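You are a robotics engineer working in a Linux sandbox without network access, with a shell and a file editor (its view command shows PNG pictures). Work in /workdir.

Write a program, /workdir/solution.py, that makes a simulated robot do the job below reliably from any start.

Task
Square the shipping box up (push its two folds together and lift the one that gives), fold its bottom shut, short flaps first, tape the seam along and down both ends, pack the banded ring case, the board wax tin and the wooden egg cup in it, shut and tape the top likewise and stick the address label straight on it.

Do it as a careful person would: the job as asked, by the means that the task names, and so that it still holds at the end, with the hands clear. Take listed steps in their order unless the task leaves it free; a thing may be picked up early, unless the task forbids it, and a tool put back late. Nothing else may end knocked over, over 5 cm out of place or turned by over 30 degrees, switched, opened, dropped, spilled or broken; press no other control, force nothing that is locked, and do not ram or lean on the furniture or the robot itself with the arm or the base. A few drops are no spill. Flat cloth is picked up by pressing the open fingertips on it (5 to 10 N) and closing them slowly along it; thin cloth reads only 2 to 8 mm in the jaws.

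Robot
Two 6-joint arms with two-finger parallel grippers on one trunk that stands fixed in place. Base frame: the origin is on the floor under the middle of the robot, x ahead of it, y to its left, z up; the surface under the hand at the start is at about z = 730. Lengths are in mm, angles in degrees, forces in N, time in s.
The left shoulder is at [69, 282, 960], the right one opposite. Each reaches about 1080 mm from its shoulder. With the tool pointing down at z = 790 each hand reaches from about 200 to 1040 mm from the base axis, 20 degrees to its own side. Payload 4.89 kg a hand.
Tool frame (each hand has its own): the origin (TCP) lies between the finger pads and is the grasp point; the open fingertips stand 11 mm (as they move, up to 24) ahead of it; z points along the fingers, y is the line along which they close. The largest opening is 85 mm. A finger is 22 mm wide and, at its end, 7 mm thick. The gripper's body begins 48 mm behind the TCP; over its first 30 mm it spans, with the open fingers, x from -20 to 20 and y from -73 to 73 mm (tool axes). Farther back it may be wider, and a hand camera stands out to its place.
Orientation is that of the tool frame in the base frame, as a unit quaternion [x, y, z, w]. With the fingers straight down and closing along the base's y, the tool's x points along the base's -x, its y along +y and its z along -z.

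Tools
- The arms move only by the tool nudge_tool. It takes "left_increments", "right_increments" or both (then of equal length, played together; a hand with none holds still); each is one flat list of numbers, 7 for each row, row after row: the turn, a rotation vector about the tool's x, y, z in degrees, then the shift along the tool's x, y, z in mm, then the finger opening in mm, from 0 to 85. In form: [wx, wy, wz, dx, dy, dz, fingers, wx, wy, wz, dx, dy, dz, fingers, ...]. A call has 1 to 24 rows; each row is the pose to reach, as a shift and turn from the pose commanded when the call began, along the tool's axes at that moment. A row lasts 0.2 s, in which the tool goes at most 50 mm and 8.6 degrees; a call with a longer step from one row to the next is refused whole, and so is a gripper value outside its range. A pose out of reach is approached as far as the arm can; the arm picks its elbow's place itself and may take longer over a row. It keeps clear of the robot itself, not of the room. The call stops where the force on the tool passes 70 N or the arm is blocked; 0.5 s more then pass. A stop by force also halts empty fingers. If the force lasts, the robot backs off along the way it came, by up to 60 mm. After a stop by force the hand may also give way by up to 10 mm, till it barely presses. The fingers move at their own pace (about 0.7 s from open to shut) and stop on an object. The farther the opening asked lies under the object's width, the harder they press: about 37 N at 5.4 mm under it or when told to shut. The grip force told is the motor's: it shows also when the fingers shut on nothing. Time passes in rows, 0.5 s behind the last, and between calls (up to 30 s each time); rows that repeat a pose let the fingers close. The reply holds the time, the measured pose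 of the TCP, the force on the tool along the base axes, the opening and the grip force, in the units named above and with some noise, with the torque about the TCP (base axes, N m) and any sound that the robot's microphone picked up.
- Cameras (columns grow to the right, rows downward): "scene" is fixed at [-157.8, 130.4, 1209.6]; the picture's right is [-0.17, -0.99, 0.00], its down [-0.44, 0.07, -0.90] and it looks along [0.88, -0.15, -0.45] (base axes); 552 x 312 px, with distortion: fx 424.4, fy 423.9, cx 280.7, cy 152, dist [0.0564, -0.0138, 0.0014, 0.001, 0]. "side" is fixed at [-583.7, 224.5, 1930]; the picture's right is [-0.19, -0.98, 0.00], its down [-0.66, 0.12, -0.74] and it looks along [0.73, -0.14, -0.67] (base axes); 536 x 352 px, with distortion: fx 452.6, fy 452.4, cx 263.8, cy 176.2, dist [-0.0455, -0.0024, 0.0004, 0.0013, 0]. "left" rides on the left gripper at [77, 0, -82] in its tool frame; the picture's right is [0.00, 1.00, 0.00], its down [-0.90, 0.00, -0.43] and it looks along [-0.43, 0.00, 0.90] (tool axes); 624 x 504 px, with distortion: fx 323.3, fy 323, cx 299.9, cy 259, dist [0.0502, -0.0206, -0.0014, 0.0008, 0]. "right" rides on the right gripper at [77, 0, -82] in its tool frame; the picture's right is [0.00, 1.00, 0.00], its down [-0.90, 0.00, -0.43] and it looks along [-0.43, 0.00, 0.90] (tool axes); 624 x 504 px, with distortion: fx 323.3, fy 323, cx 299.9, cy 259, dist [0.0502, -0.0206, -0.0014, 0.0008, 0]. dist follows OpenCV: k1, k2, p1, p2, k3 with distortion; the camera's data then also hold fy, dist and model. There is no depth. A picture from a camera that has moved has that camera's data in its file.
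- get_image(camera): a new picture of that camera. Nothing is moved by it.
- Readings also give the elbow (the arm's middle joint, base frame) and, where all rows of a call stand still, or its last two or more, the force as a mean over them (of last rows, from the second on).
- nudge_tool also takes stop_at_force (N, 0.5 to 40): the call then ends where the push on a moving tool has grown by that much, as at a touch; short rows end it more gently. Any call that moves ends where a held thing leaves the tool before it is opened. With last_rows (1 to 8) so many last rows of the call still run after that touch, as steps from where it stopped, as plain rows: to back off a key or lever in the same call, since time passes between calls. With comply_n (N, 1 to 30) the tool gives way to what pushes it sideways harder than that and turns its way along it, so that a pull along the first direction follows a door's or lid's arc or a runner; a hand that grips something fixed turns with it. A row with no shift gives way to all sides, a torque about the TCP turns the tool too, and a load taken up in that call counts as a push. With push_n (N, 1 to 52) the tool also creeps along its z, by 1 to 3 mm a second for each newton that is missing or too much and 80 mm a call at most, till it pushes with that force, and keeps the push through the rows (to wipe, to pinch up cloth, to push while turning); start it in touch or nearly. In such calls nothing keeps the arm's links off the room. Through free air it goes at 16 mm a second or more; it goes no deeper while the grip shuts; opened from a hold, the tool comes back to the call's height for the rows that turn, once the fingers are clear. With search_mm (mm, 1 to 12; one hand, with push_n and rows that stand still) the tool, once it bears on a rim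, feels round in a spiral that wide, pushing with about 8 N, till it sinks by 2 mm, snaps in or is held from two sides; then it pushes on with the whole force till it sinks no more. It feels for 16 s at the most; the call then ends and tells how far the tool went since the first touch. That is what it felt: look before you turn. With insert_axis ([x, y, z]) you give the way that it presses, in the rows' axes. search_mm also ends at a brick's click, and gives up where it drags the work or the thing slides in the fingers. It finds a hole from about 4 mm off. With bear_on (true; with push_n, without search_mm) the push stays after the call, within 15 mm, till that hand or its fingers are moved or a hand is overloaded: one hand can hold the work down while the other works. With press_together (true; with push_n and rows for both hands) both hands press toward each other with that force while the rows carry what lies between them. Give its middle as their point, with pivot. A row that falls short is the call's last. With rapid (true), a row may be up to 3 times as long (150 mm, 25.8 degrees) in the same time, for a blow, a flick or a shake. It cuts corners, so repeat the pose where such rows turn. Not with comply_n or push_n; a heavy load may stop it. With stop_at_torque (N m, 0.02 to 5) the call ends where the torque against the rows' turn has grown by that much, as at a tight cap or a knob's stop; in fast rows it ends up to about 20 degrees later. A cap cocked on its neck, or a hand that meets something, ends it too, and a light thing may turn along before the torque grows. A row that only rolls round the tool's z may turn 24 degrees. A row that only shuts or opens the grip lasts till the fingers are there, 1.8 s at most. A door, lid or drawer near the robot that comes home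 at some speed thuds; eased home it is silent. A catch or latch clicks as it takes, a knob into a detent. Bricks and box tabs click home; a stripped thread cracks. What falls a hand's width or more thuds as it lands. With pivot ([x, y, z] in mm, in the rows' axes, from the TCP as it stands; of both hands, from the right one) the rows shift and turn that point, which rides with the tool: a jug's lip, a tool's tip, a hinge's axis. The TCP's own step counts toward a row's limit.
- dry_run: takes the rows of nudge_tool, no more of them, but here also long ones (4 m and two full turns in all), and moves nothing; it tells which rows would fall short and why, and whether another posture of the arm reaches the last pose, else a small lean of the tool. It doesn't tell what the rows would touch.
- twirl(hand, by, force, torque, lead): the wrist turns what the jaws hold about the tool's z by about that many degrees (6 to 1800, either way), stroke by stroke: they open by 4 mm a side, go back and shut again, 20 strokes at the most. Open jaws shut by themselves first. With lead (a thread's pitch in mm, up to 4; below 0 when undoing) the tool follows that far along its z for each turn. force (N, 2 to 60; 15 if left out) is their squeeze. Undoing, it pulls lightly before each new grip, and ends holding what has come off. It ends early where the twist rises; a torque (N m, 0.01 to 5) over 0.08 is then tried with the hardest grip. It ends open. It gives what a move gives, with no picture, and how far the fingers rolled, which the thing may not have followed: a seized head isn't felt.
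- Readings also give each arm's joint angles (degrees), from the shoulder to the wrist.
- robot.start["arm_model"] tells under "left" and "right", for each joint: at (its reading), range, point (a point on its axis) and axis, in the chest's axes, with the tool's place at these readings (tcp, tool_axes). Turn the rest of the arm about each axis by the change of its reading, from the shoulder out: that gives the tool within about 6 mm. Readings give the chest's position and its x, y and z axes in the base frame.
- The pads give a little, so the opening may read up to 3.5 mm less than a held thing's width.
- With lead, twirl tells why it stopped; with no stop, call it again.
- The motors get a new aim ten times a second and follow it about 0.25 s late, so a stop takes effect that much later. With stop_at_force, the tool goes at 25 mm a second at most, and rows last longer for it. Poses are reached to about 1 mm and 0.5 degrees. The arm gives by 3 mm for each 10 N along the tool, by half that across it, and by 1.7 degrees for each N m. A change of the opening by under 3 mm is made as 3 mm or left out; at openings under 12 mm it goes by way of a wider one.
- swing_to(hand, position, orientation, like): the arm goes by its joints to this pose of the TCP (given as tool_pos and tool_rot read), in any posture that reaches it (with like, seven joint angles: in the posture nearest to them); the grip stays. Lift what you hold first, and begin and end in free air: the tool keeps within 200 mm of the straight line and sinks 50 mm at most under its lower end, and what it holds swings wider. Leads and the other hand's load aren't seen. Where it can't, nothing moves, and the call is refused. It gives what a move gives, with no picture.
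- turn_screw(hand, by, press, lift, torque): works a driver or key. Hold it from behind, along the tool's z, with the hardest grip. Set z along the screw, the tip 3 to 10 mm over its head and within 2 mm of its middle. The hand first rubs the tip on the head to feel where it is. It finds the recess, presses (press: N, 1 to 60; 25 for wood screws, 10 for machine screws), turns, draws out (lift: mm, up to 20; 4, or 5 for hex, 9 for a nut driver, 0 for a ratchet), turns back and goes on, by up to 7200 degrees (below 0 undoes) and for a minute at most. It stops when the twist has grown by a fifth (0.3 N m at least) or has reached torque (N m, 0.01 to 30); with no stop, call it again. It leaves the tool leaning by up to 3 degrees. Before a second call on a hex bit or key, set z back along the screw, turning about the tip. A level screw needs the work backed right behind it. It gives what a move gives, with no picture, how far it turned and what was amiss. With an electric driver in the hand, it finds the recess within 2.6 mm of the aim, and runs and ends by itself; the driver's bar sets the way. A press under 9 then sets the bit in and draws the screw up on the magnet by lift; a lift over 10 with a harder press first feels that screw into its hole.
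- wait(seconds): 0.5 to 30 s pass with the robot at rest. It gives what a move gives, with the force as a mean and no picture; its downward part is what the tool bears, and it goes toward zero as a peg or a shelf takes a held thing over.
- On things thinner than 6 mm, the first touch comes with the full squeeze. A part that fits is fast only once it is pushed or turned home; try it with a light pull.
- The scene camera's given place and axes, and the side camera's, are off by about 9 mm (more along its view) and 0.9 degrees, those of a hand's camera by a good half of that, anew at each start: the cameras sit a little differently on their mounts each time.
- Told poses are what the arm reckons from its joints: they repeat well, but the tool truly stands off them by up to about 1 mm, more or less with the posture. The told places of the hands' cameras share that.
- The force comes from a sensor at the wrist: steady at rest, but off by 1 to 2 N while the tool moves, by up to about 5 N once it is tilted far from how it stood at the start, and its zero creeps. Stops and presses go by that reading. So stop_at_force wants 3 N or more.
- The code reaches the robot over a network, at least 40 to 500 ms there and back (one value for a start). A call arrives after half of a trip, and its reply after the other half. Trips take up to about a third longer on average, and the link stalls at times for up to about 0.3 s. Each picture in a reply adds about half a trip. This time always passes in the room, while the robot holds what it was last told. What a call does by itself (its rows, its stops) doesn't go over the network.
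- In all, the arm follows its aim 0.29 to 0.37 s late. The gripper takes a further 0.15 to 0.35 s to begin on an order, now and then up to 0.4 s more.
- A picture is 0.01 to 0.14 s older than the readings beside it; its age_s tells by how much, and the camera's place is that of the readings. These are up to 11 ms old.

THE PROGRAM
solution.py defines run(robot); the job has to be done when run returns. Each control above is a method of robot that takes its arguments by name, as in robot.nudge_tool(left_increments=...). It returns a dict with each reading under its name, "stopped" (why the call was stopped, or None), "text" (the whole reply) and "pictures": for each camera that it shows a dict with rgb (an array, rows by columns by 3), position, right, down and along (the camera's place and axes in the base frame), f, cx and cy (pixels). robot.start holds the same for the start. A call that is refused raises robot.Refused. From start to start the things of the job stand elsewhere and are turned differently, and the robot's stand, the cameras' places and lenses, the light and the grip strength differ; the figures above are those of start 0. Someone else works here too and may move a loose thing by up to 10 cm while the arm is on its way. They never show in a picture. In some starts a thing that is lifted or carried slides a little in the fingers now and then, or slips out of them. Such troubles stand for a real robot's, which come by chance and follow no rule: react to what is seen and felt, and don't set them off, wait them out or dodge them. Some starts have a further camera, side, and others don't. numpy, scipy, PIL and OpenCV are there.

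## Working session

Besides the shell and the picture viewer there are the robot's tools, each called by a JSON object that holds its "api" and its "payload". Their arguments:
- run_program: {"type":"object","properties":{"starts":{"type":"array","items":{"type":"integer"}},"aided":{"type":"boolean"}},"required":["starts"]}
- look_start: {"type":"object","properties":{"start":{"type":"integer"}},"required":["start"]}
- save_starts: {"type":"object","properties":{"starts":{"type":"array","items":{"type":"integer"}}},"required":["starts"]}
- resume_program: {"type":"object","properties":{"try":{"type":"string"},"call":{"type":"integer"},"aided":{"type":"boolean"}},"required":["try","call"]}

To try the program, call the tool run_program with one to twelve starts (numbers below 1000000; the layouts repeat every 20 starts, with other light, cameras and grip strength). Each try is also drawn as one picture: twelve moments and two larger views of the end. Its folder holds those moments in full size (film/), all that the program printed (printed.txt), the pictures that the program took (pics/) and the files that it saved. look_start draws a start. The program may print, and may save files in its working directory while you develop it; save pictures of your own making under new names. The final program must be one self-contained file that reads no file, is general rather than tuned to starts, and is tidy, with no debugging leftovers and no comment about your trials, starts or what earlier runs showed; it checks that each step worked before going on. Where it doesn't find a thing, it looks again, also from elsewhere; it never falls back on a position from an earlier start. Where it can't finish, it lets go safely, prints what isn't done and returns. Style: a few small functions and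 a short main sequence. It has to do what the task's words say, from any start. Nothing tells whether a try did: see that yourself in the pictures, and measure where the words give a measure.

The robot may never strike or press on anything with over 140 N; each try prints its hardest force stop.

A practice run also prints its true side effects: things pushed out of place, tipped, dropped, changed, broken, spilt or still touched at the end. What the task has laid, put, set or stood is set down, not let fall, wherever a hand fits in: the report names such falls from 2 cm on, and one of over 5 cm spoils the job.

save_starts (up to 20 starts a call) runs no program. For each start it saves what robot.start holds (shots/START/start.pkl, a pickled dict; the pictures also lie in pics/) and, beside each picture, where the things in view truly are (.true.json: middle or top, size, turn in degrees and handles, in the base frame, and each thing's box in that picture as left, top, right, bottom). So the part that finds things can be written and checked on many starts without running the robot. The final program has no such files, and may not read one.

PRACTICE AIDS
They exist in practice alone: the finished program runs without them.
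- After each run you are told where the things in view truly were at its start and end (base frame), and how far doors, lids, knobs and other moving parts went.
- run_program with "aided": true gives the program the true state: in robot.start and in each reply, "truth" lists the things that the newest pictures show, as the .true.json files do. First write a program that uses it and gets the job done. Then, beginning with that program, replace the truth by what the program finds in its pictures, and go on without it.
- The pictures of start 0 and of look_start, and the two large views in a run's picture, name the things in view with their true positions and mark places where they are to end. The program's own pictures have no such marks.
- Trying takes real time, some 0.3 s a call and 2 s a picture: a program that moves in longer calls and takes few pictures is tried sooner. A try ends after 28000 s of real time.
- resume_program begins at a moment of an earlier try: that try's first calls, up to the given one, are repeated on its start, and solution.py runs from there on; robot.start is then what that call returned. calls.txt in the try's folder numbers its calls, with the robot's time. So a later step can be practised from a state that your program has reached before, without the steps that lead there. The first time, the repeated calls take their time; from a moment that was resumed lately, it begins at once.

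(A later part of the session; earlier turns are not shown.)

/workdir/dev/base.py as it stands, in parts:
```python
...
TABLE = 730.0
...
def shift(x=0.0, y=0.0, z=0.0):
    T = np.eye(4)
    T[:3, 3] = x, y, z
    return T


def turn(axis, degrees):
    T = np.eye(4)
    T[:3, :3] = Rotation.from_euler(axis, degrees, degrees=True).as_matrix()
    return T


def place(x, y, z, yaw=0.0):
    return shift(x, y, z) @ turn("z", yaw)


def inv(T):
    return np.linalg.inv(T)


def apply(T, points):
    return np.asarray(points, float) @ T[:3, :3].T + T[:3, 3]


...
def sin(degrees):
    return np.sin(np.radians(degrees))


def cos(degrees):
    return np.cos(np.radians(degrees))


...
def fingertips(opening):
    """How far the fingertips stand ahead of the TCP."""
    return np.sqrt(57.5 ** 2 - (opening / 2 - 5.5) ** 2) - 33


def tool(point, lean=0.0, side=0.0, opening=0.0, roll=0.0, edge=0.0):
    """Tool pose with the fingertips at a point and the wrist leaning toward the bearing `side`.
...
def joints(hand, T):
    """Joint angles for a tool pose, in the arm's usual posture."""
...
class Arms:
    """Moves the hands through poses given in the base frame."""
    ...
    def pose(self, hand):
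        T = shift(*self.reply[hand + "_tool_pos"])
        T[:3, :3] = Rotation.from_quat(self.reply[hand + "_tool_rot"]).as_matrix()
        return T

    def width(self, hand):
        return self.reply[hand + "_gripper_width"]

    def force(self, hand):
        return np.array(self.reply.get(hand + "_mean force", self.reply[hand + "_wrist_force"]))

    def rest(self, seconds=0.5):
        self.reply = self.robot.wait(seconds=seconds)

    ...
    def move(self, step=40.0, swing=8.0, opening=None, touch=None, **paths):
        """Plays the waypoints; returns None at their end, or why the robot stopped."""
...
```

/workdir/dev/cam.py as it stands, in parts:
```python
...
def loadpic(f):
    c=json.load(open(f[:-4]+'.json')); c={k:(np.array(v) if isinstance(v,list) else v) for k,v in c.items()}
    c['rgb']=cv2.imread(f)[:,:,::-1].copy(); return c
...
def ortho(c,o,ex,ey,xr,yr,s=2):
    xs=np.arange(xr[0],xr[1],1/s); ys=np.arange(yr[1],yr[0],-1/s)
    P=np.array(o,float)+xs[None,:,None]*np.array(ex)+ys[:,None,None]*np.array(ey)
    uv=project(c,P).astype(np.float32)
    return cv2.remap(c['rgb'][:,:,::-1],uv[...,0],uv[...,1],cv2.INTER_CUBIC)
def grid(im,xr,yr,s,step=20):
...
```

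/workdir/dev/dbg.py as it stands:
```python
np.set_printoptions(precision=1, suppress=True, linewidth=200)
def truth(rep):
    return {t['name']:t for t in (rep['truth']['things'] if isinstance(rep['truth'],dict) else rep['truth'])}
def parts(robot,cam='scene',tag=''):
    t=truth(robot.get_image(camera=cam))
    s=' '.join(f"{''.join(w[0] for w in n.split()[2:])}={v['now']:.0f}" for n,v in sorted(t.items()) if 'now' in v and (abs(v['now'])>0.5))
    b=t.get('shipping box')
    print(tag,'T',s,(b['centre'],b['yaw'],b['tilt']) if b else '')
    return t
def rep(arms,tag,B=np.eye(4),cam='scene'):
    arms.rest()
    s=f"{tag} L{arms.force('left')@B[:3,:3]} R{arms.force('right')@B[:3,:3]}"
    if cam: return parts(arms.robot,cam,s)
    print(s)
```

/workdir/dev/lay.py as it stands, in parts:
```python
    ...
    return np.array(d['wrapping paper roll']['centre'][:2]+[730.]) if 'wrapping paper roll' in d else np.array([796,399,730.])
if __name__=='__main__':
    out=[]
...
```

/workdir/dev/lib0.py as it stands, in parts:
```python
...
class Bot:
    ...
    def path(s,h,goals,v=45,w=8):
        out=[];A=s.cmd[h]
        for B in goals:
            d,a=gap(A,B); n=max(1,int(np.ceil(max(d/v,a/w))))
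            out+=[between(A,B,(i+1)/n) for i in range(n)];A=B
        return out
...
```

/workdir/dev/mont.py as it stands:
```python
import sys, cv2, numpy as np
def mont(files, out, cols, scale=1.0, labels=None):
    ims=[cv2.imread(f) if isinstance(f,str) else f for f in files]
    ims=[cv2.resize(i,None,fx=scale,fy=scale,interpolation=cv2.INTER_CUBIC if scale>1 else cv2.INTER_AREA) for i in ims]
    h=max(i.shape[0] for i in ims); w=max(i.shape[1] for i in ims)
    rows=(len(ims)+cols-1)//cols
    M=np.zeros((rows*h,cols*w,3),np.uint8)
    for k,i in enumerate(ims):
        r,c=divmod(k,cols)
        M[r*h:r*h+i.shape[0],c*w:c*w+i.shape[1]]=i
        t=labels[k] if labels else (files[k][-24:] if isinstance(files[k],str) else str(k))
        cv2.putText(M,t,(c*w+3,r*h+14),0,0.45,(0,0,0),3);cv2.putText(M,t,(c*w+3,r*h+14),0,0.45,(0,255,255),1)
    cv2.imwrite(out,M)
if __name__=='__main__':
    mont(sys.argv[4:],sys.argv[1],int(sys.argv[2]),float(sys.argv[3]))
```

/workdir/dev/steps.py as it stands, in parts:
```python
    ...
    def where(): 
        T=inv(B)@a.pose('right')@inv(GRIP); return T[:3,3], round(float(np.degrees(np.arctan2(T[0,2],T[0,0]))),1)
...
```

```bash
cd /workdir; head -30 runs/035_start7/printed.txt | cut -c1-260; ls runs/035_start7/pics/*.png; tail -3 runs/035_start7/calls.txt
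```

```text
above L[0.6 0.2 0.1] R[ 1.3 -2.4 -3.5]
down L[0.6 0.2 0.1] R[ 1.3 -2.4 -3.1]
{'name': 'red tape gun', 'centre': [1014.0, -206.0, 759.0], 'size': [307.0, 125.0, 58.0], 'yaw': 56.0, 'tilt': 0, 'foot_top_z': [730.0, 788.0], 'handles': [[975.0, -293.0, 759.0]]}
flip2 clamp L[-6.2 -2.   0. ] R[ 7.3 -0.7 -0.1] T bbf=90 bw=93 fbf=90 ftf=-1 lbf=90 ltf=1 lw=87 rbf=90 rw=87 ([594.0, -126.0, 842.0], -44.0, 90)
flip2 air L[-4.2  1.4  1.6] R[ 4.9 -3.2 -3.5] T bbf=90 btf=1 bw=93 fbf=90 ftf=-1 lbf=90 ltf=1 lw=87 rbf=90 rw=87 ([641.0, -81.0, 873.0], -85.0, 178)
flip2 set L[-4.4  1.7  2.4] R[ 4.3 -2.6  0.1] T bbf=90 btf=1 bw=93 fbf=90 ftf=-1 lbf=90 ltf=1 lw=87 rbf=90 rw=87 ([641.0, -79.0, 865.0], -85.0, 180)
flip2 free L[ 0.1 -0.8  0.8] R[ 0.6 -1.  -2.5] T bbf=90 btf=1 bw=93 fbf=90 ftf=-1 lbf=90 ltf=1 lw=87 rbf=90 rw=87 ([641.0, -79.0, 865.0], -85.0, 180)
flip3 clamp L[-6.8 -1.9  0.4] R[10.  1.  1.] T bbf=90 btf=1 bw=93 fbf=90 ftf=-1 lbf=90 ltf=1 lw=87 rbf=90 rw=87 ([642.0, -79.0, 865.0], -85.0, 180)
flip3 air L[-5.5  0.6 -0. ] R[ 7.  -1.8 -1.1] T bbf=90 btf=1 bw=93 fbf=90 ftf=-1 lbf=90 ltf=1 lw=87 rbf=90 rw=87 ([707.0, -73.0, 789.0], -85.0, 91)
flip3 set L[-5.9  0.6  3.3] R[ 9.  -2.3 -0.4] T bbf=90 btf=1 bw=93 fbf=90 ftf=-1 lbf=90 ltf=1 lw=87 rbf=90 rw=87 ([708.0, -74.0, 778.0], -85.0, 90)
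flip3 free L[ 0.2 -0.7  0.5] R[ 1.2 -0.5 -2.3] T bbf=90 btf=1 bw=93 fbf=90 ftf=-1 lbf=90 ltf=1 lw=87 rbf=90 rw=87 ([708.0, -74.0, 777.0], -85.0, 90)
turn clamp L[-8.5  1.6  0.4] R[ 8.9 -1.4 -0.5] T bbf=90 btf=1 bw=93 fbf=90 ftf=-1 lbf=90 ltf=1 lw=87 rbf=90 rw=87 ([708.0, -74.0, 777.0], -86.0, 90)
turn air L[-7.6 -3.4 -0.5] R[ 7.4  2.5 -1.3] T bbf=90 btf=1 bw=93 fbf=90 ftf=-1 lbf=90 ltf=1 lw=87 rbf=90 rw=87 ([687.0, -33.0, 788.0], -46.0, 90)
turn set L[-7.3 -3.6  0.1] R[ 6.9  2.4 -1. ] T bbf=90 btf=1 bw=93 fbf=90 ftf=-1 lbf=90 ltf=1 lw=87 rbf=90 rw=87 ([687.0, -33.0, 777.0], -46.0, 90)
turn free L[-0.9 -1.  -0.7] R[ 0.7  0.  -1. ] T bbf=90 btf=1 bw=93 fbf=90 ftf=-1 lbf=90 ltf=1 lw=87 rbf=90 rw=87 ([687.0, -32.0, 777.0], -46.0, 90)
left {'shipping box': ([687.0, -32.0, 777.0], -46.0, 90, None), 'banded ring case': ([872.0, -371.0, 748.0], -71.0, 0, None), 'shipping box inside': ([639.0, -79.0, 738.0], -46.0, None, None), 'board wax tin': ([480.0, 115.0, 744.0], 84.0, 0, None), 'wooden eg
right {'shipping box': ([687.0, -32.0, 777.0], -46.0, 90, None), 'banded ring case': ([872.0, -371.0, 748.0], -71.0, 0, None), 'shipping box inside': ([639.0, -79.0, 738.0], -46.0, None, None), 'board wax tin': ([480.0, 115.0, 744.0], 84.0, 0, None), 'wooden e
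scene {'shipping box': ([687.0, -32.0, 777.0], -46.0, 90, None), 'banded ring case': ([872.0, -371.0, 748.0], -71.0, 0, None), 'shipping box inside': ([639.0, -79.0, 738.0], -46.0, None, None), 'board wax tin': ([480.0, 115.0, 744.0], 84.0, 0, None), 'wooden e
runs/035_start7/pics/330_right.png
runs/035_start7/pics/337_right.png
runs/035_start7/pics/343_scene.png
runs/035_start7/pics/347_scene.png
runs/035_start7/pics/350_scene.png
runs/035_start7/pics/354_scene.png
runs/035_start7/pics/358_scene.png
runs/035_start7/pics/361_scene.png
runs/035_start7/pics/364_scene.png
runs/035_start7/pics/368_scene.png
runs/035_start7/pics/372_scene.png
runs/035_start7/pics/375_scene.png
runs/035_start7/pics/378_scene.png
runs/035_start7/pics/382_scene.png
runs/035_start7/pics/384_left.png
runs/035_start7/pics/385_right.png
runs/035_start7/pics/386_scene.png
331 520.6 s get_image
332 520.7 s get_image
333 520.8 s get_image
```

View /workdir/runs/035_start7/film.png

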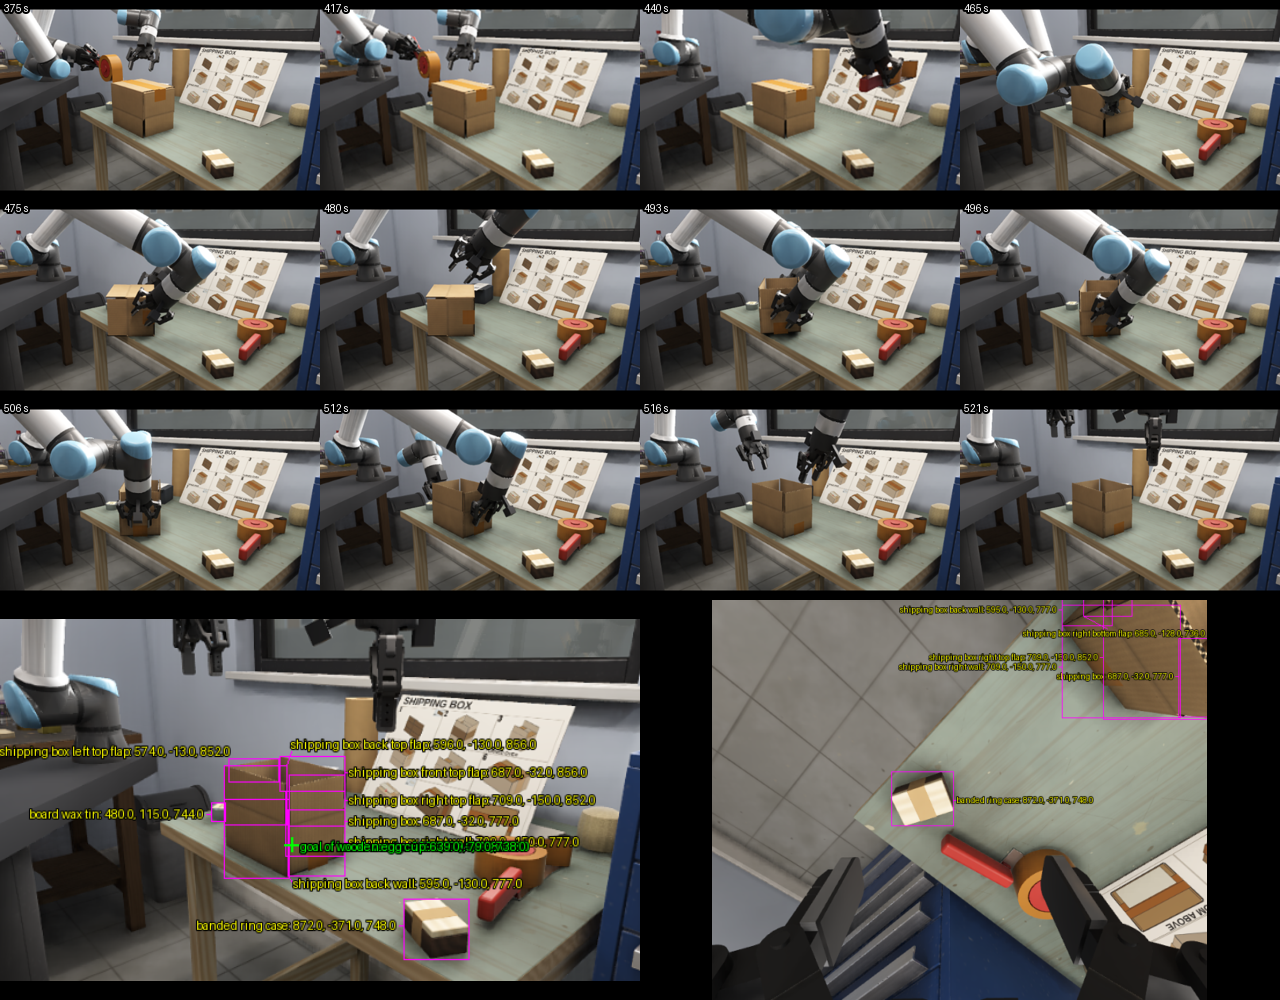

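```bash
cd /workdir; cat > dev/e23.py <<'E'
def pack(a,h,p,top,side,lean,width,S,x,pside,floor):
    G=tool((p[0],p[1],TABLE+top-17),lean,side,width)
    P=S@tool((x,0,floor+top-17),lean,pside,width)
    print(joints(h,G),joints(h,P))
    a.move(opening=85,**{h:[shift(z=200)@G,shift(z=50)@G]}); a.move(step=15,**{h:G})
    a.move(opening=width-4,**{h:G}); print('grip',a.width(h),a.reply[h+'_finger_force'])
    a.move(step=25,**{h:[shift(z=200)@G,shift(z=190)@P]}); a.robot.get_image(camera=h)
    for z in (120,80,50,15):
        a.move(step=10,**{h:shift(z=z)@P}); rep(a,z,S,'scene' if z in (50,) else None)
    a.robot.get_image(camera=h)
    a.move(step=3,touch=4,**{h:shift(z=-5)@P}); print('touch at',(inv(S)@a.pose(h))[2,3]-(inv(S)@P)[2,3])
    a.move(opening=width+6,**{h:a.aim[h]}); rep(a,'open',S)
    a.move(step=10,**{h:shift(z=100)@P});a.move(**{h:shift(z=220)@P}); rep(a,'out',S,h)
def run(robot):
    a=Arms(robot)
    S=place(641,-81,730,-46)
    R=tool((700,-150,1100),0,0,0)
    a.move(left=tool((650,250,1100),0,180,85),right=R,opening=50)
    cam=np.eye(4); cam[:3,:3]=np.array([[0,1,0],[-.9027,0,-.4302],[-.4302,0,.9027]]).T; cam[:3,3]=77,0,-82
    V=np.eye(4); V[:3,:3]=np.array([[-1,0,0],[0,0,-1],[0,-1,0]]).T; V[:3,3]=720,170,1205
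    print(joints('left',V@inv(cam)))
    a.move(left=V@inv(cam),opening=85); robot.get_image(camera='left'); print(a.pose('right'))
    a.move(right=tool((700,-150,1100),0,90,0),opening=56); robot.get_image(camera='left'); print(a.pose('right'))
    a.move(left=tool((600,250,1050),0,180,85),right=tool((750,-380,1050),0,180,85),opening=85)
    pack(a,'left',(480,115),28,-135,22,56,S,-64,0,8)
    a.move(left=tool((600,250,1050),0,-90,85))
    pack(a,'right',(872,-371),37,109,22,50,S,54,180,8)
    a.move(right=tool((750,-380,1050),0,180,85))
    pack(a,'left',(539,216),40,-135,-6,46,S,-10,0,5)
    for c in ('left','scene'):
        t=truth(robot.get_image(camera=c))
    print({k:(apply(inv(S),v.get('centre',v.get('top'))),v.get('yaw'),v.get('tilt')) for k,v in t.items() if 'now' not in v})
E
cat dev/base.py dev/dbg.py dev/steps.py dev/e23.py > solution.py
```

```text
(no output)
```

{"api": "resume_program", "payload": {"try": "035_start7", "call": 333, "aided": true}}

```text
start 7: the program ran to its end; ended at 649 s after 82 calls; force stops 2, the hardest at 107 N; side effects: order wax is still touched; parcel back top is still touched; parcel front top is still touched; picture: runs/036_start7/film.png
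truly, at the start (base frame, mm): shipping box middle [640.0, 17.0, 732.0], turned -60.0 degrees; banded ring case middle [872.0, -371.0, 748.0], turned -71.0 degrees; shipping box inside top [606.0, -3.0, 798.0], turned -60.0 degrees; board wax tin middle [480.0, 115.0, 744.0], turned 84.0 degrees; wooden egg cup middle [539.0, 216.0, 750.0], turned 129.0 degrees; address label middle [680.0, 264.0, 805.0], turned -22.0 degrees; label feeder middle [681.0, 267.0, 767.0], turned -22.0 degrees; shipping box back bottom flap middle [637.0, -135.0, 740.0], turned to 0.0 degrees (shut 90.0, open 0.0); shipping box right bottom flap middle [656.0, -159.0, 734.0], turned to -0.0 degrees (shut 90.0, open 0.0); shipping box left wall middle [625.0, 43.0, 738.0], turned to 2.0 degrees (shut 90.0, open 0.0); shipping box left bottom flap middle [560.0, 5.0, 738.0], turned to 0.0 degrees (shut 90.0, open 0.0); shipping box left top flap middle [690.0, 81.0, 738.0], turned to 0.0 degrees (shut 90.0, open 0.0); shipping box back wall middle [705.0, -95.0, 740.0], turned to 178.0 degrees (shut 90.0, open 0.0); shipping box right wall middle [721.0, -122.0, 734.0], turned to 2.0 degrees (shut 90.0, open 0.0); shipping box front bottom flap middle [572.0, -23.0, 732.0], turned to 0.0 degrees (shut 90.0, open 0.0); shipping box front top flap middle [708.0, 57.0, 732.0], turned to 0.0 degrees (shut 90.0, open 0.0)
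truly, at the end (base frame, mm): shipping box middle [709.0, -57.0, 1021.0], turned -45.0 degrees; banded ring case middle [677.0, -121.0, 748.0], turned -46.0 degrees; shipping box inside top [666.0, -111.0, 984.0], turned -45.0 degrees; board wax tin middle [630.0, -70.0, 987.0], turned 178.0 degrees; wooden egg cup middle [538.0, 213.0, 750.0], turned 127.0 degrees; address label middle [680.0, 264.0, 805.0], turned -21.0 degrees; shipping box left bottom flap middle [625.0, -68.0, 970.0], turned to 89.8 degrees (shut 90.0, open 0.0); shipping box left wall middle [596.0, -39.0, 1004.0], turned to 87.6 degrees (shut 90.0, open 0.0); shipping box front bottom flap middle [691.0, -88.0, 978.0], turned to 90.2 degrees (shut 90.0, open 0.0); shipping box back bottom flap middle [646.0, -139.0, 980.0], turned to 90.2 degrees (shut 90.0, open 0.0); shipping box back wall middle [617.0, -155.0, 1026.0], turned to 92.4 degrees (shut 90.0, open 0.0); shipping box right bottom flap middle [711.0, -158.0, 996.0], turned to 89.8 degrees (shut 90.0, open 0.0); shipping box front top flap middle [703.0, -41.0, 1098.0], turned to -9.4 degrees (shut 90.0, open 0.0); shipping box back top flap middle [603.0, -146.0, 1103.0], turned to -10.6 degrees (shut 90.0, open 0.0); shipping box right wall middle [730.0, -173.0, 1044.0], turned to 87.6 degrees (shut 90.0, open 0.0); shipping box right top flap middle [720.0, -161.0, 1117.0], turned to -0.0 degrees (shut 90.0, open 0.0)
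truly, parts that move: shipping box back bottom flap turns from 90 (shut) to 0 (open) degrees: 0 at the start, 0 to 90.3 on the way, 90.2 at the end; shipping box right bottom flap turns from 90 (shut) to 0 (open) degrees: -0 at the start, -0 to 90 on the way, 89.8 at the end; shipping box left wall turns from 90 (shut) to 0 (open) degrees: 2 at the start, 2 to 87.6 on the way, 87.6 at the end; shipping box left bottom flap turns from 90 (shut) to 0 (open) degrees: 0 at the start, 0 to 90 on the way, 89.8 at the end; shipping box left top flap turns from 90 (shut) to 0 (open) degrees: 0 at the start, 0 to 1.3 on the way, 0.8 at the end; shipping box back wall turns from 90 (shut) to 0 (open) degrees: 178 at the start, 92.4 to 178 on the way, 92.4 at the end; shipping box right wall turns from 90 (shut) to 0 (open) degrees: 2 at the start, 2 to 87.6 on the way, 87.6 at the end; shipping box front bottom flap turns from 90 (shut) to 0 (open) degrees: 0 at the start, 0 to 90.3 on the way, 90.2 at the end
1]
50 L[0.9 0.2 0.7] R[ 0.2  0.2 -0.1] T bbf=90 btf=-2 bw=93 fbf=90 ftf=-3 lbf=90 ltf=1 lw=87 rbf=90 rw=87 ([687.0, -32.0, 777.0], -46.0, 90)
15 L[2.4 0.6 5.3] R[ 0.2  0.2 -0.1]
touch at 14.535109224344069
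open L[ 1.3  0.5 -1.2] R[ 0.2  0.2 -0.2] T bbf=90 btf=-7 bw=93 fbf=90 ftf=-6 lbf=90 ltf=1 lw=87 rbf=90 rw=87 ([687.0, -33.0, 780.0], -45.0, 90)
out L[ 1.5  0.5 -1.5] R[ 0.3  0.4 -0.2] T bbf=90 btf=-7 bw=93 fbf=90 ftf=-6 lbf=90 ltf=1 lw=87 rbf=90 rw=87 ([690.0, -35.0, 985.0], -45.0, 90)
[  0.6  56.4  66.8 130.4 110.8  70.3] [ 22.4  42.1  95.2 145.8 110.4  66.8]
grip 50.0 18.6
120 L[ 0.2  0.1 -1.4] R[-0.3  0.6 -0.3]
80 L[ 0.2  0.1 -1.4] R[-0.   0.8  0.1]
50 L[ 0.1  0.1 -1.4] R[ 0.1  0.4 -0.5] T bbf=90 bw=93 fbf=90 ftf=-6 lbf=90 ltf=1 lw=87 rbf=90 rw=87 ([666.0, 195.0, 1081.0], -89.0, 89)
15 L[ 0.2  0.1 -1.4] R[ 0.2  0.8 -0.1]
touch at -5.8566378258983605
open L[ 0.1  0.1 -1.4] R[0.1 0.6 0.4] T bbf=90 bw=93 fbf=90 ftf=-6 lbf=90 ltf=1 lw=87 rbf=90 rw=87 ([666.0, 195.0, 1081.0], -89.0, 89)
out L[ 0.2  0.2 -1.3] R[-0.1  0.5 -0.3] T bbf=90 bw=93 fbf=90 ftf=-6 lbf=90 ltf=1 lw=87 rbf=90 rw=87 ([666.0, 195.0, 1081.0], -89.0, 89)
[  5.7  26.2 118.4 140.8  85.4  50.6] [ 29.9  46.7  81.4 133.8  88.3 164. ]
STOPPED stopped in row 4 (left hand): the force on the tool passed its limit at 107 N (the readings are from after the stop); the commanded pose is now the measured one
STOPPED stopped in row 2 (left hand): the force on the tool passed its limit at 93 N (the readings are from after the stop); the commanded pose is now the measured one
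grip 55.1 28.5
120 L[-0.2  0.5 -0.9] R[-0.2  0.2 -0.2]
80 L[-0.2  0.4 -0.9] R[-0.3  0.2 -0.2]
50 L[-0.2  0.4 -1. ] R[-0.3  0.2 -0.2] T bbf=90 btf=-11 bw=92 fbf=90 ftf=-9 lbf=90 lw=88 rbf=90 rw=88 ([710.0, -57.0, 852.0], -45.0, 88)
15 L[-0.   0.2 -0.1] R[-0.3  0.3 -0.1]
touch at 15.847014944553393
open L[-0.4  0.1  0.2] R[-0.2  0.5 -0.1] T bbf=90 btf=-11 bw=92 fbf=90 ftf=-9 lbf=90 lw=88 rbf=90 rw=88 ([710.0, -57.0, 817.0], -45.0, 88)
out L[ 0.   0.4 -1.8] R[ 0.1  0.5 -0.1] T bbf=90 btf=-11 bw=92 fbf=90 ftf=-9 lbf=90 lw=88 rbf=90 rw=88 ([709.0, -57.0, 1021.0], -45.0, 89)
{'shipping box': (array([ 30. ,  65.6, 291. ]), -45.0, 89), 'banded ring case': (array([53.8, -1.9, 18. ]), -46.0, 0), 'shipping box inside': (array([ 38.9,  -2.9, 254. ]), -45.0, None), 'board wax tin': (array([-15.6,  -0.3, 257. ]), 178.0, 12), 'wooden egg cup': (array([-283. ,  130.1,   20. ]), 127.0, 0), 'address label': (array([-221.1,  267.7,   75. ]), -21.0, 1)}
```

```bash
cd /workdir; head -24 runs/036_start7/printed.txt | cut -c1-220; ls runs/036_start7/pics/*.png; f=(runs/036_start7/pics/*.png); python3 dev/mont.py tmp/a.png 3 0.9 ${f[@]:0:7}
```

```text
[  0.4  63.   39.8 282.   25.5 -90.9]
SHORT left [43.9 12.7] [0.6, 60.9, 0.0, 41.5, 272.7, 28.5, -87.3] t: 534.4
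left_tool_pos: [731.1, 65.8, 1213.1]
left_tool_rot: [0.417, -0.301, 0.556, 0.653]
left_wrist_force: [-4.9, -2.2, 1.0]
left_ft_torque: [-0.15, 0.38, 0.53]
left_gripper_width: 84.7
left_finger_force: 0.1
left_joint angles: [0.6, 60.9, 0.0, 41.5, 272.7, 28.5, -87.3]
left_elbow: [430.9, 409.0, 
[[   1.    -0.    -0.   700.4]
 [  -0.    -1.    -0.  -150.1]
 [   0.     0.    -1.  1124.6]
 [   0.     0.     0.     1. ]]
[[  -0.     1.    -0.   700.1]
 [   1.    -0.    -0.  -150.2]
 [  -0.    -0.    -1.  1124.3]
 [   0.     0.     0.     1. ]]
[ 31.7  31.  122.2 158.5 111.4  75.7] [ 31.4  54.7  62.1  95.5  95.4 166.4]
grip 55.5 19.5
120 L[ 1.3  0.4 -0.1] R[ 0.2  0.2 -0.1]
80 L[1.4 0.3 0. ] R[ 0.2  0.2 -0.1]
50 L[0.9 0.2 0.7] R[ 0.2  0.2 -0.1] T bbf=90 btf=-2 bw=93 fbf=90 ftf=-3 lbf=90 ltf=1 lw=87 rbf=90 rw=87 ([687.0, -32.0, 777.0], -46.0, 90)
15 L[2.4 0.6 5.3] R[ 0.2  0.2 -0.1]
runs/036_start7/pics/389_scene.png
runs/036_start7/pics/393_left.png
runs/036_start7/pics/396_left.png
runs/036_start7/pics/404_left.png
runs/036_start7/pics/411_scene.png
runs/036_start7/pics/414_left.png
runs/036_start7/pics/418_scene.png
runs/036_start7/pics/422_left.png
runs/036_start7/pics/428_right.png
runs/036_start7/pics/435_scene.png
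runs/036_start7/pics/438_right.png
runs/036_start7/pics/442_scene.png
runs/036_start7/pics/446_right.png
runs/036_start7/pics/452_left.png
runs/036_start7/pics/459_scene.png
runs/036_start7/pics/462_left.png
runs/036_start7/pics/466_scene.png
runs/036_start7/pics/470_left.png
runs/036_start7/pics/471_left.png
runs/036_start7/pics/472_scene.png
```

View /workdir/tmp/a.png

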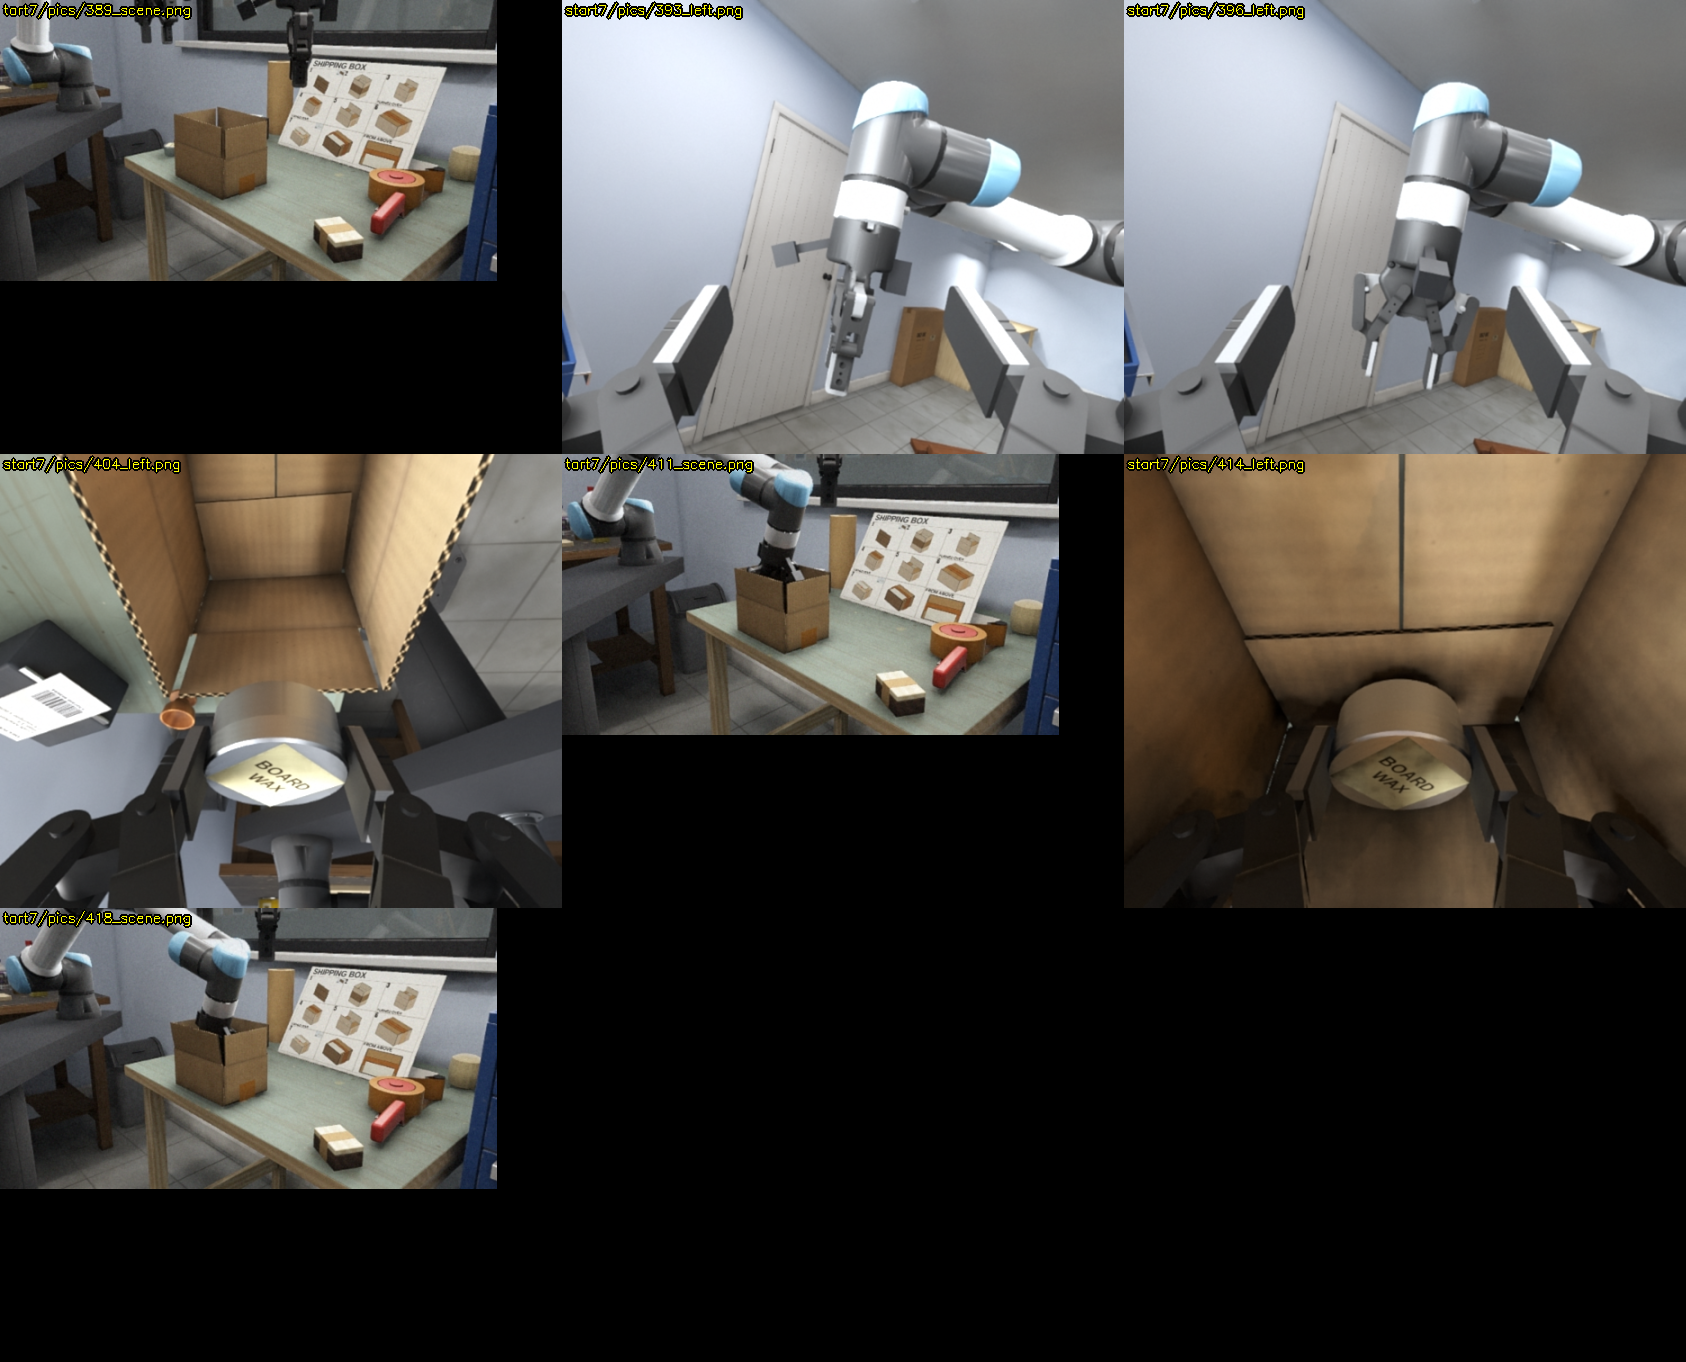

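```bash
cd /workdir; cat > tmp/g.py <<'E'
import sys; sys.path.insert(0,'dev')
from cam import *
a=loadpic('runs/036_start7/pics/393_left.png'); b=loadpic('runs/036_start7/pics/396_left.png')
A=grid(ortho(a,(700.4,-150.1,1124.6),(1,0,0),(0,0,1),(-100,120),(-40,180),3.5),(-100,120),(-40,180),3.5)
B=grid(ortho(b,(700.1,-150.2,1124.3),(1,0,0),(0,0,1),(-100,120),(-40,180),3.5),(-100,120),(-40,180),3.5)
cv2.imwrite('tmp/a.png',np.hstack([A,B])); print(a['position'])
E
python3 tmp/g.py
```

```text
[ 740.7  173.4 1241.8]
```

View /workdir/tmp/a.png

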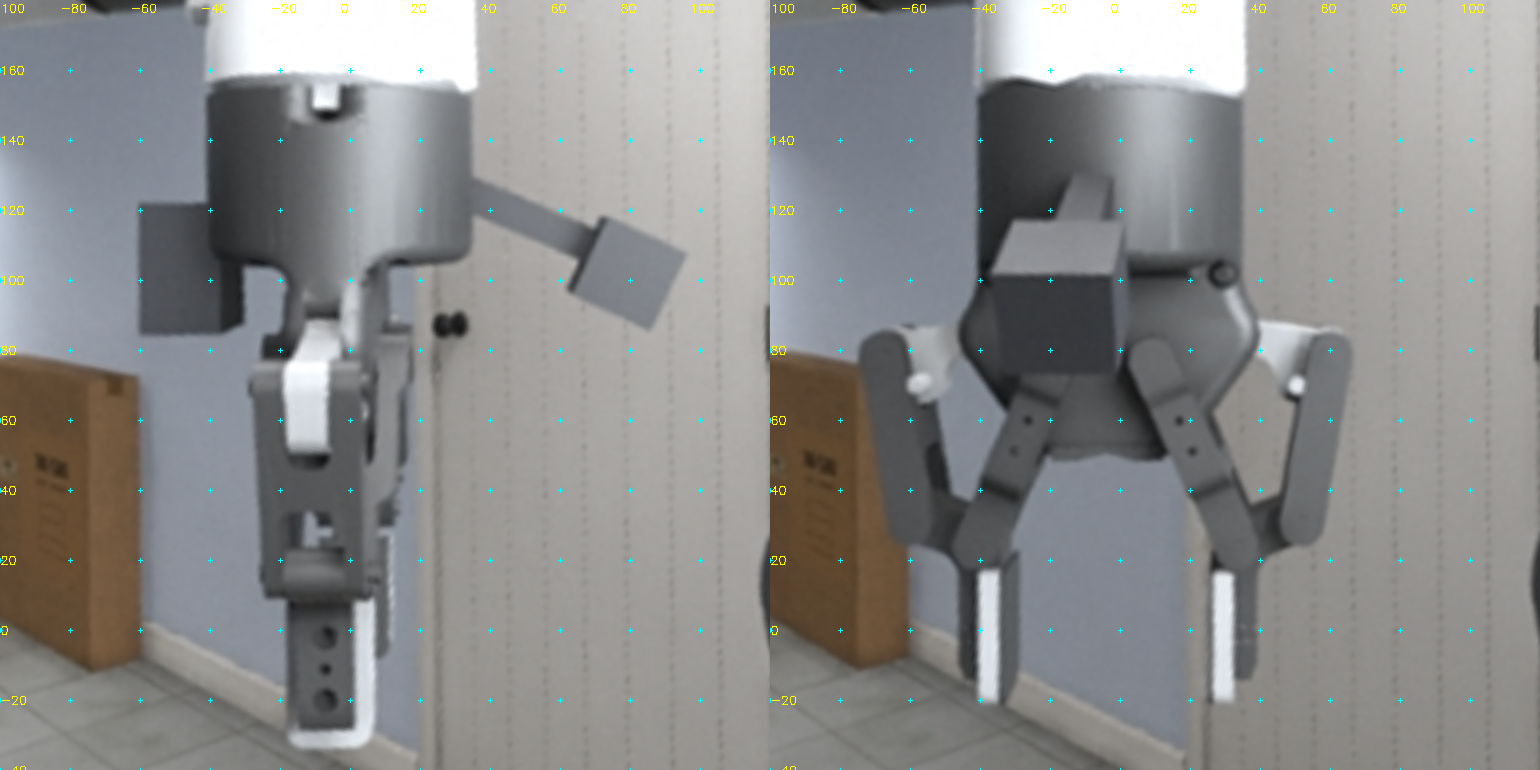

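```bash
cd /workdir; cat > tmp/fit.py <<'E'
import sys; sys.path.insert(0,'dev')
exec(open('dev/base.py').read())
np.set_printoptions(precision=0,suppress=True,linewidth=200)
def hull(g):
    t=fingertips(g); P=[]
    def edge(a,b,n=8): P.extend(np.linspace(a,b,n))
    for sx in (-1,1):
        for sy in (-1,1):
            edge((11*sx,sy*(g/2+8),t),(11*sx,sy*(g/2+12),t-38))
            edge((15*sx,sy*(g/2+35),t-46),(15*sx,sy*(62+g*.12),t-98))
    for sy in (-1,1):
        edge((-58,16*sy,-85),(-58,16*sy,-122))
        c=[(65,97),(75,118),(98,108),(88,86),(65,97)]
        for p,q in zip(c,c[1:]): edge((p[0],13*sy,-p[1]),(q[0],13*sy,-q[1]),4)
    for a in range(0,360,20): edge((39*cos(a),39*sin(a),-104),(39*cos(a),39*sin(a),-220))
    return np.array(P)
def clear(T,g):
    P=apply(T,hull(g)); out=[]
    for top in (92,159):
        Q=P[P[:,2]<top]; out.append([Q[:,0].min(),Q[:,0].max(),Q[:,1].min(),Q[:,1].max()])
    return np.array(out)
if __name__=='__main__':
  for name,g,top in (('tin',62,28),('case',56,37),('cup',52,40)):
    print(name)
    for lean in (-50,-45,-40,-35,-30,-25,-15,0,15):
        best=[]
        for th in range(0,91,3):
            c=clear(tool((0,0,8+top-13),lean,th,g-6),g); best.append((c[1,3]-c[1,2],th,c))
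        w,th,c=min(best,key=lambda b:b[0]); y=-(c[1,3]+c[1,2])/2
        print(lean,th,'flap clear %.1f'%((131-w)/2),'y %.0f'%y,'wall clear %.0f'%min(65.5-c[0,3]-y,65.5+c[0,2]+y),'x range',np.array([-95.5-c[1,0],95.5-c[1,1]]))
E
python3 tmp/fit.py
```

```text
tin
-50 0 flap clear -3.9 y -0 wall clear -4 x range [113.  89.]
-45 0 flap clear -3.9 y -0 wall clear -4 x range [90. 89.]
-40 0 flap clear -3.9 y -0 wall clear -4 x range [67. 88.]
-35 0 flap clear -3.9 y -0 wall clear -3 x range [46. 87.]
-30 42 flap clear -2.5 y 26 wall clear -2 x range [ 5. 59.]
-25 45 flap clear -1.0 y 24 wall clear -1 x range [-5. 53.]
-15 45 flap clear 1.3 y 13 wall clear 4 x range [-18.  45.]
0 33 flap clear -0.9 y -0 wall clear 1 x range [-38.   6.]
15 33 flap clear -3.0 y -12 wall clear -3 x range [-58. -19.]
case
-50 0 flap clear -3.2 y -0 wall clear -3 x range [114.  89.]
-45 0 flap clear -3.2 y -0 wall clear -3 x range [79. 89.]
-40 0 flap clear -3.2 y -0 wall clear -2 x range [57. 88.]
-35 0 flap clear -3.2 y -0 wall clear -1 x range [37. 87.]
-30 90 flap clear 0.1 y 56 wall clear 0 x range [-27.  27.]
-25 90 flap clear 4.2 y 52 wall clear 4 x range [-27.  27.]
-15 42 flap clear 2.4 y 15 wall clear 2 x range [-16.  44.]
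0 36 flap clear 0.2 y -1 wall clear 4 x range [-39.  11.]
15 33 flap clear -1.9 y -13 wall clear -2 x range [-59. -19.]
cup
-50 0 flap clear -2.7 y -0 wall clear -3 x range [102.  89.]
-45 0 flap clear -2.7 y -0 wall clear -2 x range [80. 88.]
-40 0 flap clear -2.7 y -0 wall clear -1 x range [58. 88.]
-35 42 flap clear -1.7 y 32 wall clear -2 x range [12. 66.]
-30 90 flap clear -0.1 y 57 wall clear -0 x range [-27.  27.]
-25 90 flap clear 4.1 y 52 wall clear 4 x range [-27.  27.]
-15 90 flap clear 13.7 y 41 wall clear 14 x range [-27.  27.]
0 36 flap clear 0.4 y -1 wall clear 5 x range [-39.  11.]
15 30 flap clear -1.1 y -13 wall clear -1 x range [-63. -22.]
```

```bash
cd /workdir; cat > tmp/fit2.py <<'E'
import sys; sys.path.insert(0,'tmp')
from fit import *
from scipy.optimize import differential_evolution
def hull2(g):
    P=list(hull(g))
    for sy in (-1,1): P+=list(np.linspace((38,6*sy,-118),(70,6*sy,-105),6))
    for y in (-6,0,6):
        c=[(65,97),(88,86),(98,108)]
        for p,q in zip(c,c[1:]): P+=list(np.linspace((p[0],y,-p[1]),(q[0],y,-q[1]),6))
    P=np.array(P); return P[P[:,2]>-175]
def dist(P):
    ax,ay,z=abs(P[...,0]),abs(P[...,1]),P[...,2]
    inside=np.minimum(95.5-ax,65.5-ay)
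    lat=np.where(inside>0,inside,np.maximum(0,-inside-3))
    up=z-158
    return np.where(up>0,np.hypot(lat,up),np.where(inside>0,inside,np.maximum(inside,up)))
def item(name):
    if name=='case': return np.array([(x,y,z) for x in(-38,38) for y in(-25,25) for z in (0,37)],float)
    r,h=(28,28) if name=='tin' else (23,40)
    return np.array([(r*cos(a),r*sin(a),z) for a in range(0,360,20) for z in (0,h)],float)
def score(v,name,drop,H,depth=12):
    X,Y,th,lean,tilt,sx,sy=v
    g,top=dict(tin=(56,28),case=(50,37),cup=(46,40))[name]
    O=place(X,Y,0,th)@turn('x',tilt); I=apply(O,item(name)); dz=8+drop-I[:,2].min(); I[:,2]+=dz
    P=np.vstack([apply(shift(z=dz)@O@tool((0,0,top-depth),lean,0,g),H),I])
    d=dist(P).min()
    S=np.linspace(0,150,16)[:,None,None]*np.array([sx,sy,1])
    return min(d,dist(P+S).min())
if __name__=='__main__':
  for name,g in (('tin',56),('case',50),('cup',46)):
    H=hull2(g+5)
    for drop in (0,6,12):
      for tl in (0.01,12):
        for X in (20,42):
            r=differential_evolution(lambda v:-score([X,*v],name,drop,H),[(-40,40),(-10,190),(-30,20),(-tl,tl),(-.5,.5),(-.5,.5)],seed=1,popsize=12,maxiter=60,tol=1e-3,polish=False)
            print(name,'drop',drop,'X',X,'clear %.1f'%-r.fun,r.x[:4],r.x[4:]*100,flush=True)
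E
time python3 tmp/fit2.py
```

```text
tin drop 0 X 20 clear 2.1 [ 17.  45. -17.   0.] [-2. -0.]
tin drop 0 X 42 clear 2.1 [ 17.  45. -17.  -0.] [-31.   0.]
tin drop 0 X 20 clear 2.0 [ 19. 136.  -7. -11.] [27. -0.]
tin drop 0 X 42 clear 2.0 [ 14.  44. -27. -10.] [-5. -0.]
tin drop 6 X 20 clear 2.2 [ 16.  45. -17.  -0.] [18. -0.]
tin drop 6 X 42 clear -0.4 [ -2. 146.   2.  -0.] [-6. -0.]
tin drop 6 X 20 clear 4.6 [ 28.  63. -20.  -9.] [-1. -0.]
tin drop 6 X 42 clear 4.6 [ 28.  63. -20.  -9.] [-8. -1.]
tin drop 12 X 20 clear 6.7 [ 31.  87. -13.  -0.] [-47.  -2.]
tin drop 12 X 42 clear 0.1 [ -2. 145.   2.   0.] [-6.  0.]
tin drop 12 X 20 clear 9.5 [ 26.  71. -12. -12.] [-21.  -8.]
tin drop 12 X 42 clear 8.1 [ 20.  62. -16. -12.] [-1. -4.]
case drop 0 X 20 clear 3.3 [ 17.  44. -17.   0.] [-36.  -0.]
case drop 0 X 42 clear 0.3 [ -3. 145.   2.  -0.] [-40.   3.]
case drop 0 X 20 clear 3.1 [ 18. 136. -14.  -3.] [-10.  -0.]
case drop 0 X 42 clear 6.3 [  9.  47. -21. -12.] [ 0. -2.]
case drop 6 X 20 clear 3.5 [ 12. 137. -12.  -0.] [-2. -2.]
case drop 6 X 42 clear 0.5 [ -3. 145.   3.   0.] [-5. -0.]
case drop 6 X 20 clear 7.7 [20. 90. -9. -7.] [-26. -14.]
case drop 6 X 42 clear 9.0 [  7.  52. -15. -12.] [-43. -11.]
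case drop 12 X 20 clear 8.2 [14. 74. -6. -0.] [-25.  -2.]
case drop 12 X 42 clear 1.1 [ -3. 144.   3.  -0.] [-0.  0.]
case drop 12 X 20 clear 11.6 [16. 90. -6. -5.] [-32.  -4.]
case drop 12 X 42 clear 11.6 [  4.  56. -10. -12.] [-31.  -1.]
cup drop 0 X 20 clear 8.8 [ 34.  81. -14.  -0.] [ 1. -6.]
cup drop 0 X 42 clear 0.8 [ -3. 146.   3.   0.] [-12.   0.]
cup drop 0 X 20 clear 11.5 [ 29.  75. -11. -11.] [-14.  -1.]
cup drop 0 X 42 clear 10.9 [ 29.  74. -13. -12.] [-49. -30.]
cup drop 6 X 20 clear 12.0 [ 30.  73. -11.  -0.] [-27.  -1.]
cup drop 6 X 42 clear 6.5 [ 14.  47. -13.  -0.] [-25.  -0.]
cup drop 6 X 20 clear 16.3 [ 25.  81.  -6. -10.] [ -6. -29.]
cup drop 6 X 42 clear 12.4 [ 16.  64. -12. -12.] [-7. -4.]
cup drop 12 X 20 clear 12.6 [20. 66. -8. -0.] [-24. -10.]
cup drop 12 X 42 clear 6.6 [ 15.  47. -13.  -0.] [-39.  -1.]
cup drop 12 X 20 clear 19.8 [22. 80. -4. -9.] [-25. -11.]
cup drop 12 X 42 clear 12.9 [ 11.  61. -11. -12.] [-14.  -3.]
real	0m57.279s
user	0m56.692s
sys	0m0.091s
```

```bash
cd /workdir; cat > tmp/fit3.py <<'E'
import sys; sys.path.insert(0,'tmp')
from fit2 import *
for name,g,drop,v in (('case',50,2,(44,-7,-52,-18,12)),('case',50,0,(44,-7,-50,-18,14)),('tin',56,8,(-45,26,117,-18,12)),('tin',56,8,(-45,25,115,-17,14)),('cup',46,0,(-24,-34,-101,-14,0))):
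    H=hull2(g+5)
    print(name,score([*v,0,0],name,drop,H))
    r=differential_evolution(lambda u:-score([v[0],*u,v[4],0,0],name,drop,H),[(v[1]-10,v[1]+10),(v[2]-15,v[2]+15),(v[3]-10,v[3]+10)],seed=1,popsize=15,maxiter=60,tol=1e-3,polish=False); print('  ',r.x,-r.fun)
E
python3 tmp/fit3.py
cat > dev/e24.py <<'E'
def pack(a,h,p,top,side,width,S,x,y,th,lean,tilt,floor,half):
    hold=tool((0,0,top-12),lean,0,width)
    G=place(*p,TABLE,side)@hold
    P=S@place(x,y,floor+half*abs(sin(tilt)),th)@turn('x',tilt)@hold
    print(joints(h,G),joints(h,P))
    a.move(opening=85,**{h:[shift(z=200)@G,shift(z=50)@G]}); a.robot.get_image(camera=h); a.move(step=15,**{h:G})
    a.move(opening=width-4,**{h:G}); print('grip',a.width(h),a.reply[h+'_finger_force'])
    a.move(step=25,**{h:[shift(z=200)@G,shift(z=190)@P]}); a.robot.get_image(camera=h)
    for z in (100,50,15):
        if a.move(step=10,touch=6,**{h:shift(z=z)@P}): print('touched')
        rep(a,z,S,None)
    a.move(step=3,touch=4,**{h:P}); print('touch at',(inv(S)@a.pose(h))[2,3]-(inv(S)@P)[2,3])
    a.move(opening=width+6,**{h:a.aim[h]}); rep(a,'open',S); a.robot.get_image(camera=h)
    a.move(step=10,**{h:shift(z=100)@P});a.move(**{h:shift(z=220)@P}); t=rep(a,'out',S,h)
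    print({k:(apply(inv(S),v.get('centre',v.get('top'))),v.get('yaw'),v.get('tilt')) for k,v in t.items() if 'now' not in v})
    return t['shipping box']['centre'][2]<780
def run(robot):
    a=Arms(robot)
    S=place(641,-81,730,-46)
    a.move(left=tool((600,250,1050),0,-90,85),right=tool((750,-380,1050),0,180,85),opening=0)
    for lean,side,roll in ((65,200,0),(75,200,180)):
        T=lambda z: tool((800,-230,730+z),lean,side,0,roll)
        print(joints('right',T(50)))
        a.move(right=[T(200),T(60)]); a.move(right=T(15),step=4,touch=4); a.rest()
        print(lean,roll,(a.pose('right')@shift(z=fingertips(0)))[2,3]-730,a.force('right'),a.reply['right_ft_torque'])
        a.move(right=T(250))
    if not pack(a,'right',(872,-371),37,-71,50,S,44,-7,-52,-18,13,8,25): return
    a.move(right=tool((750,-380,1050),0,180,85))
    if not pack(a,'left',(480,115),28,70,56,S,-45,26,117,-18,13,16,28): return
    pack(a,'left',(539,216),40,-140,46,S,-24,-34,-101,-14,0,5,0)
E
cat dev/base.py dev/dbg.py dev/steps.py dev/e24.py > solution.py
```

```text
case 2.932779112924769
   [ -7. -47. -19.] 7.2515228185778255
case 4.54762704348519
   [ -7. -46. -23.] 6.544924951990097
tin 4.501221691303371
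   [ 28. 116. -20.] 5.775760316885311
tin 4.542131776445613
   [ 23. 119. -21.] 5.5654854854051266
cup 6.418023401194162
   [ -34. -106.  -13.] 8.28533213518013
```

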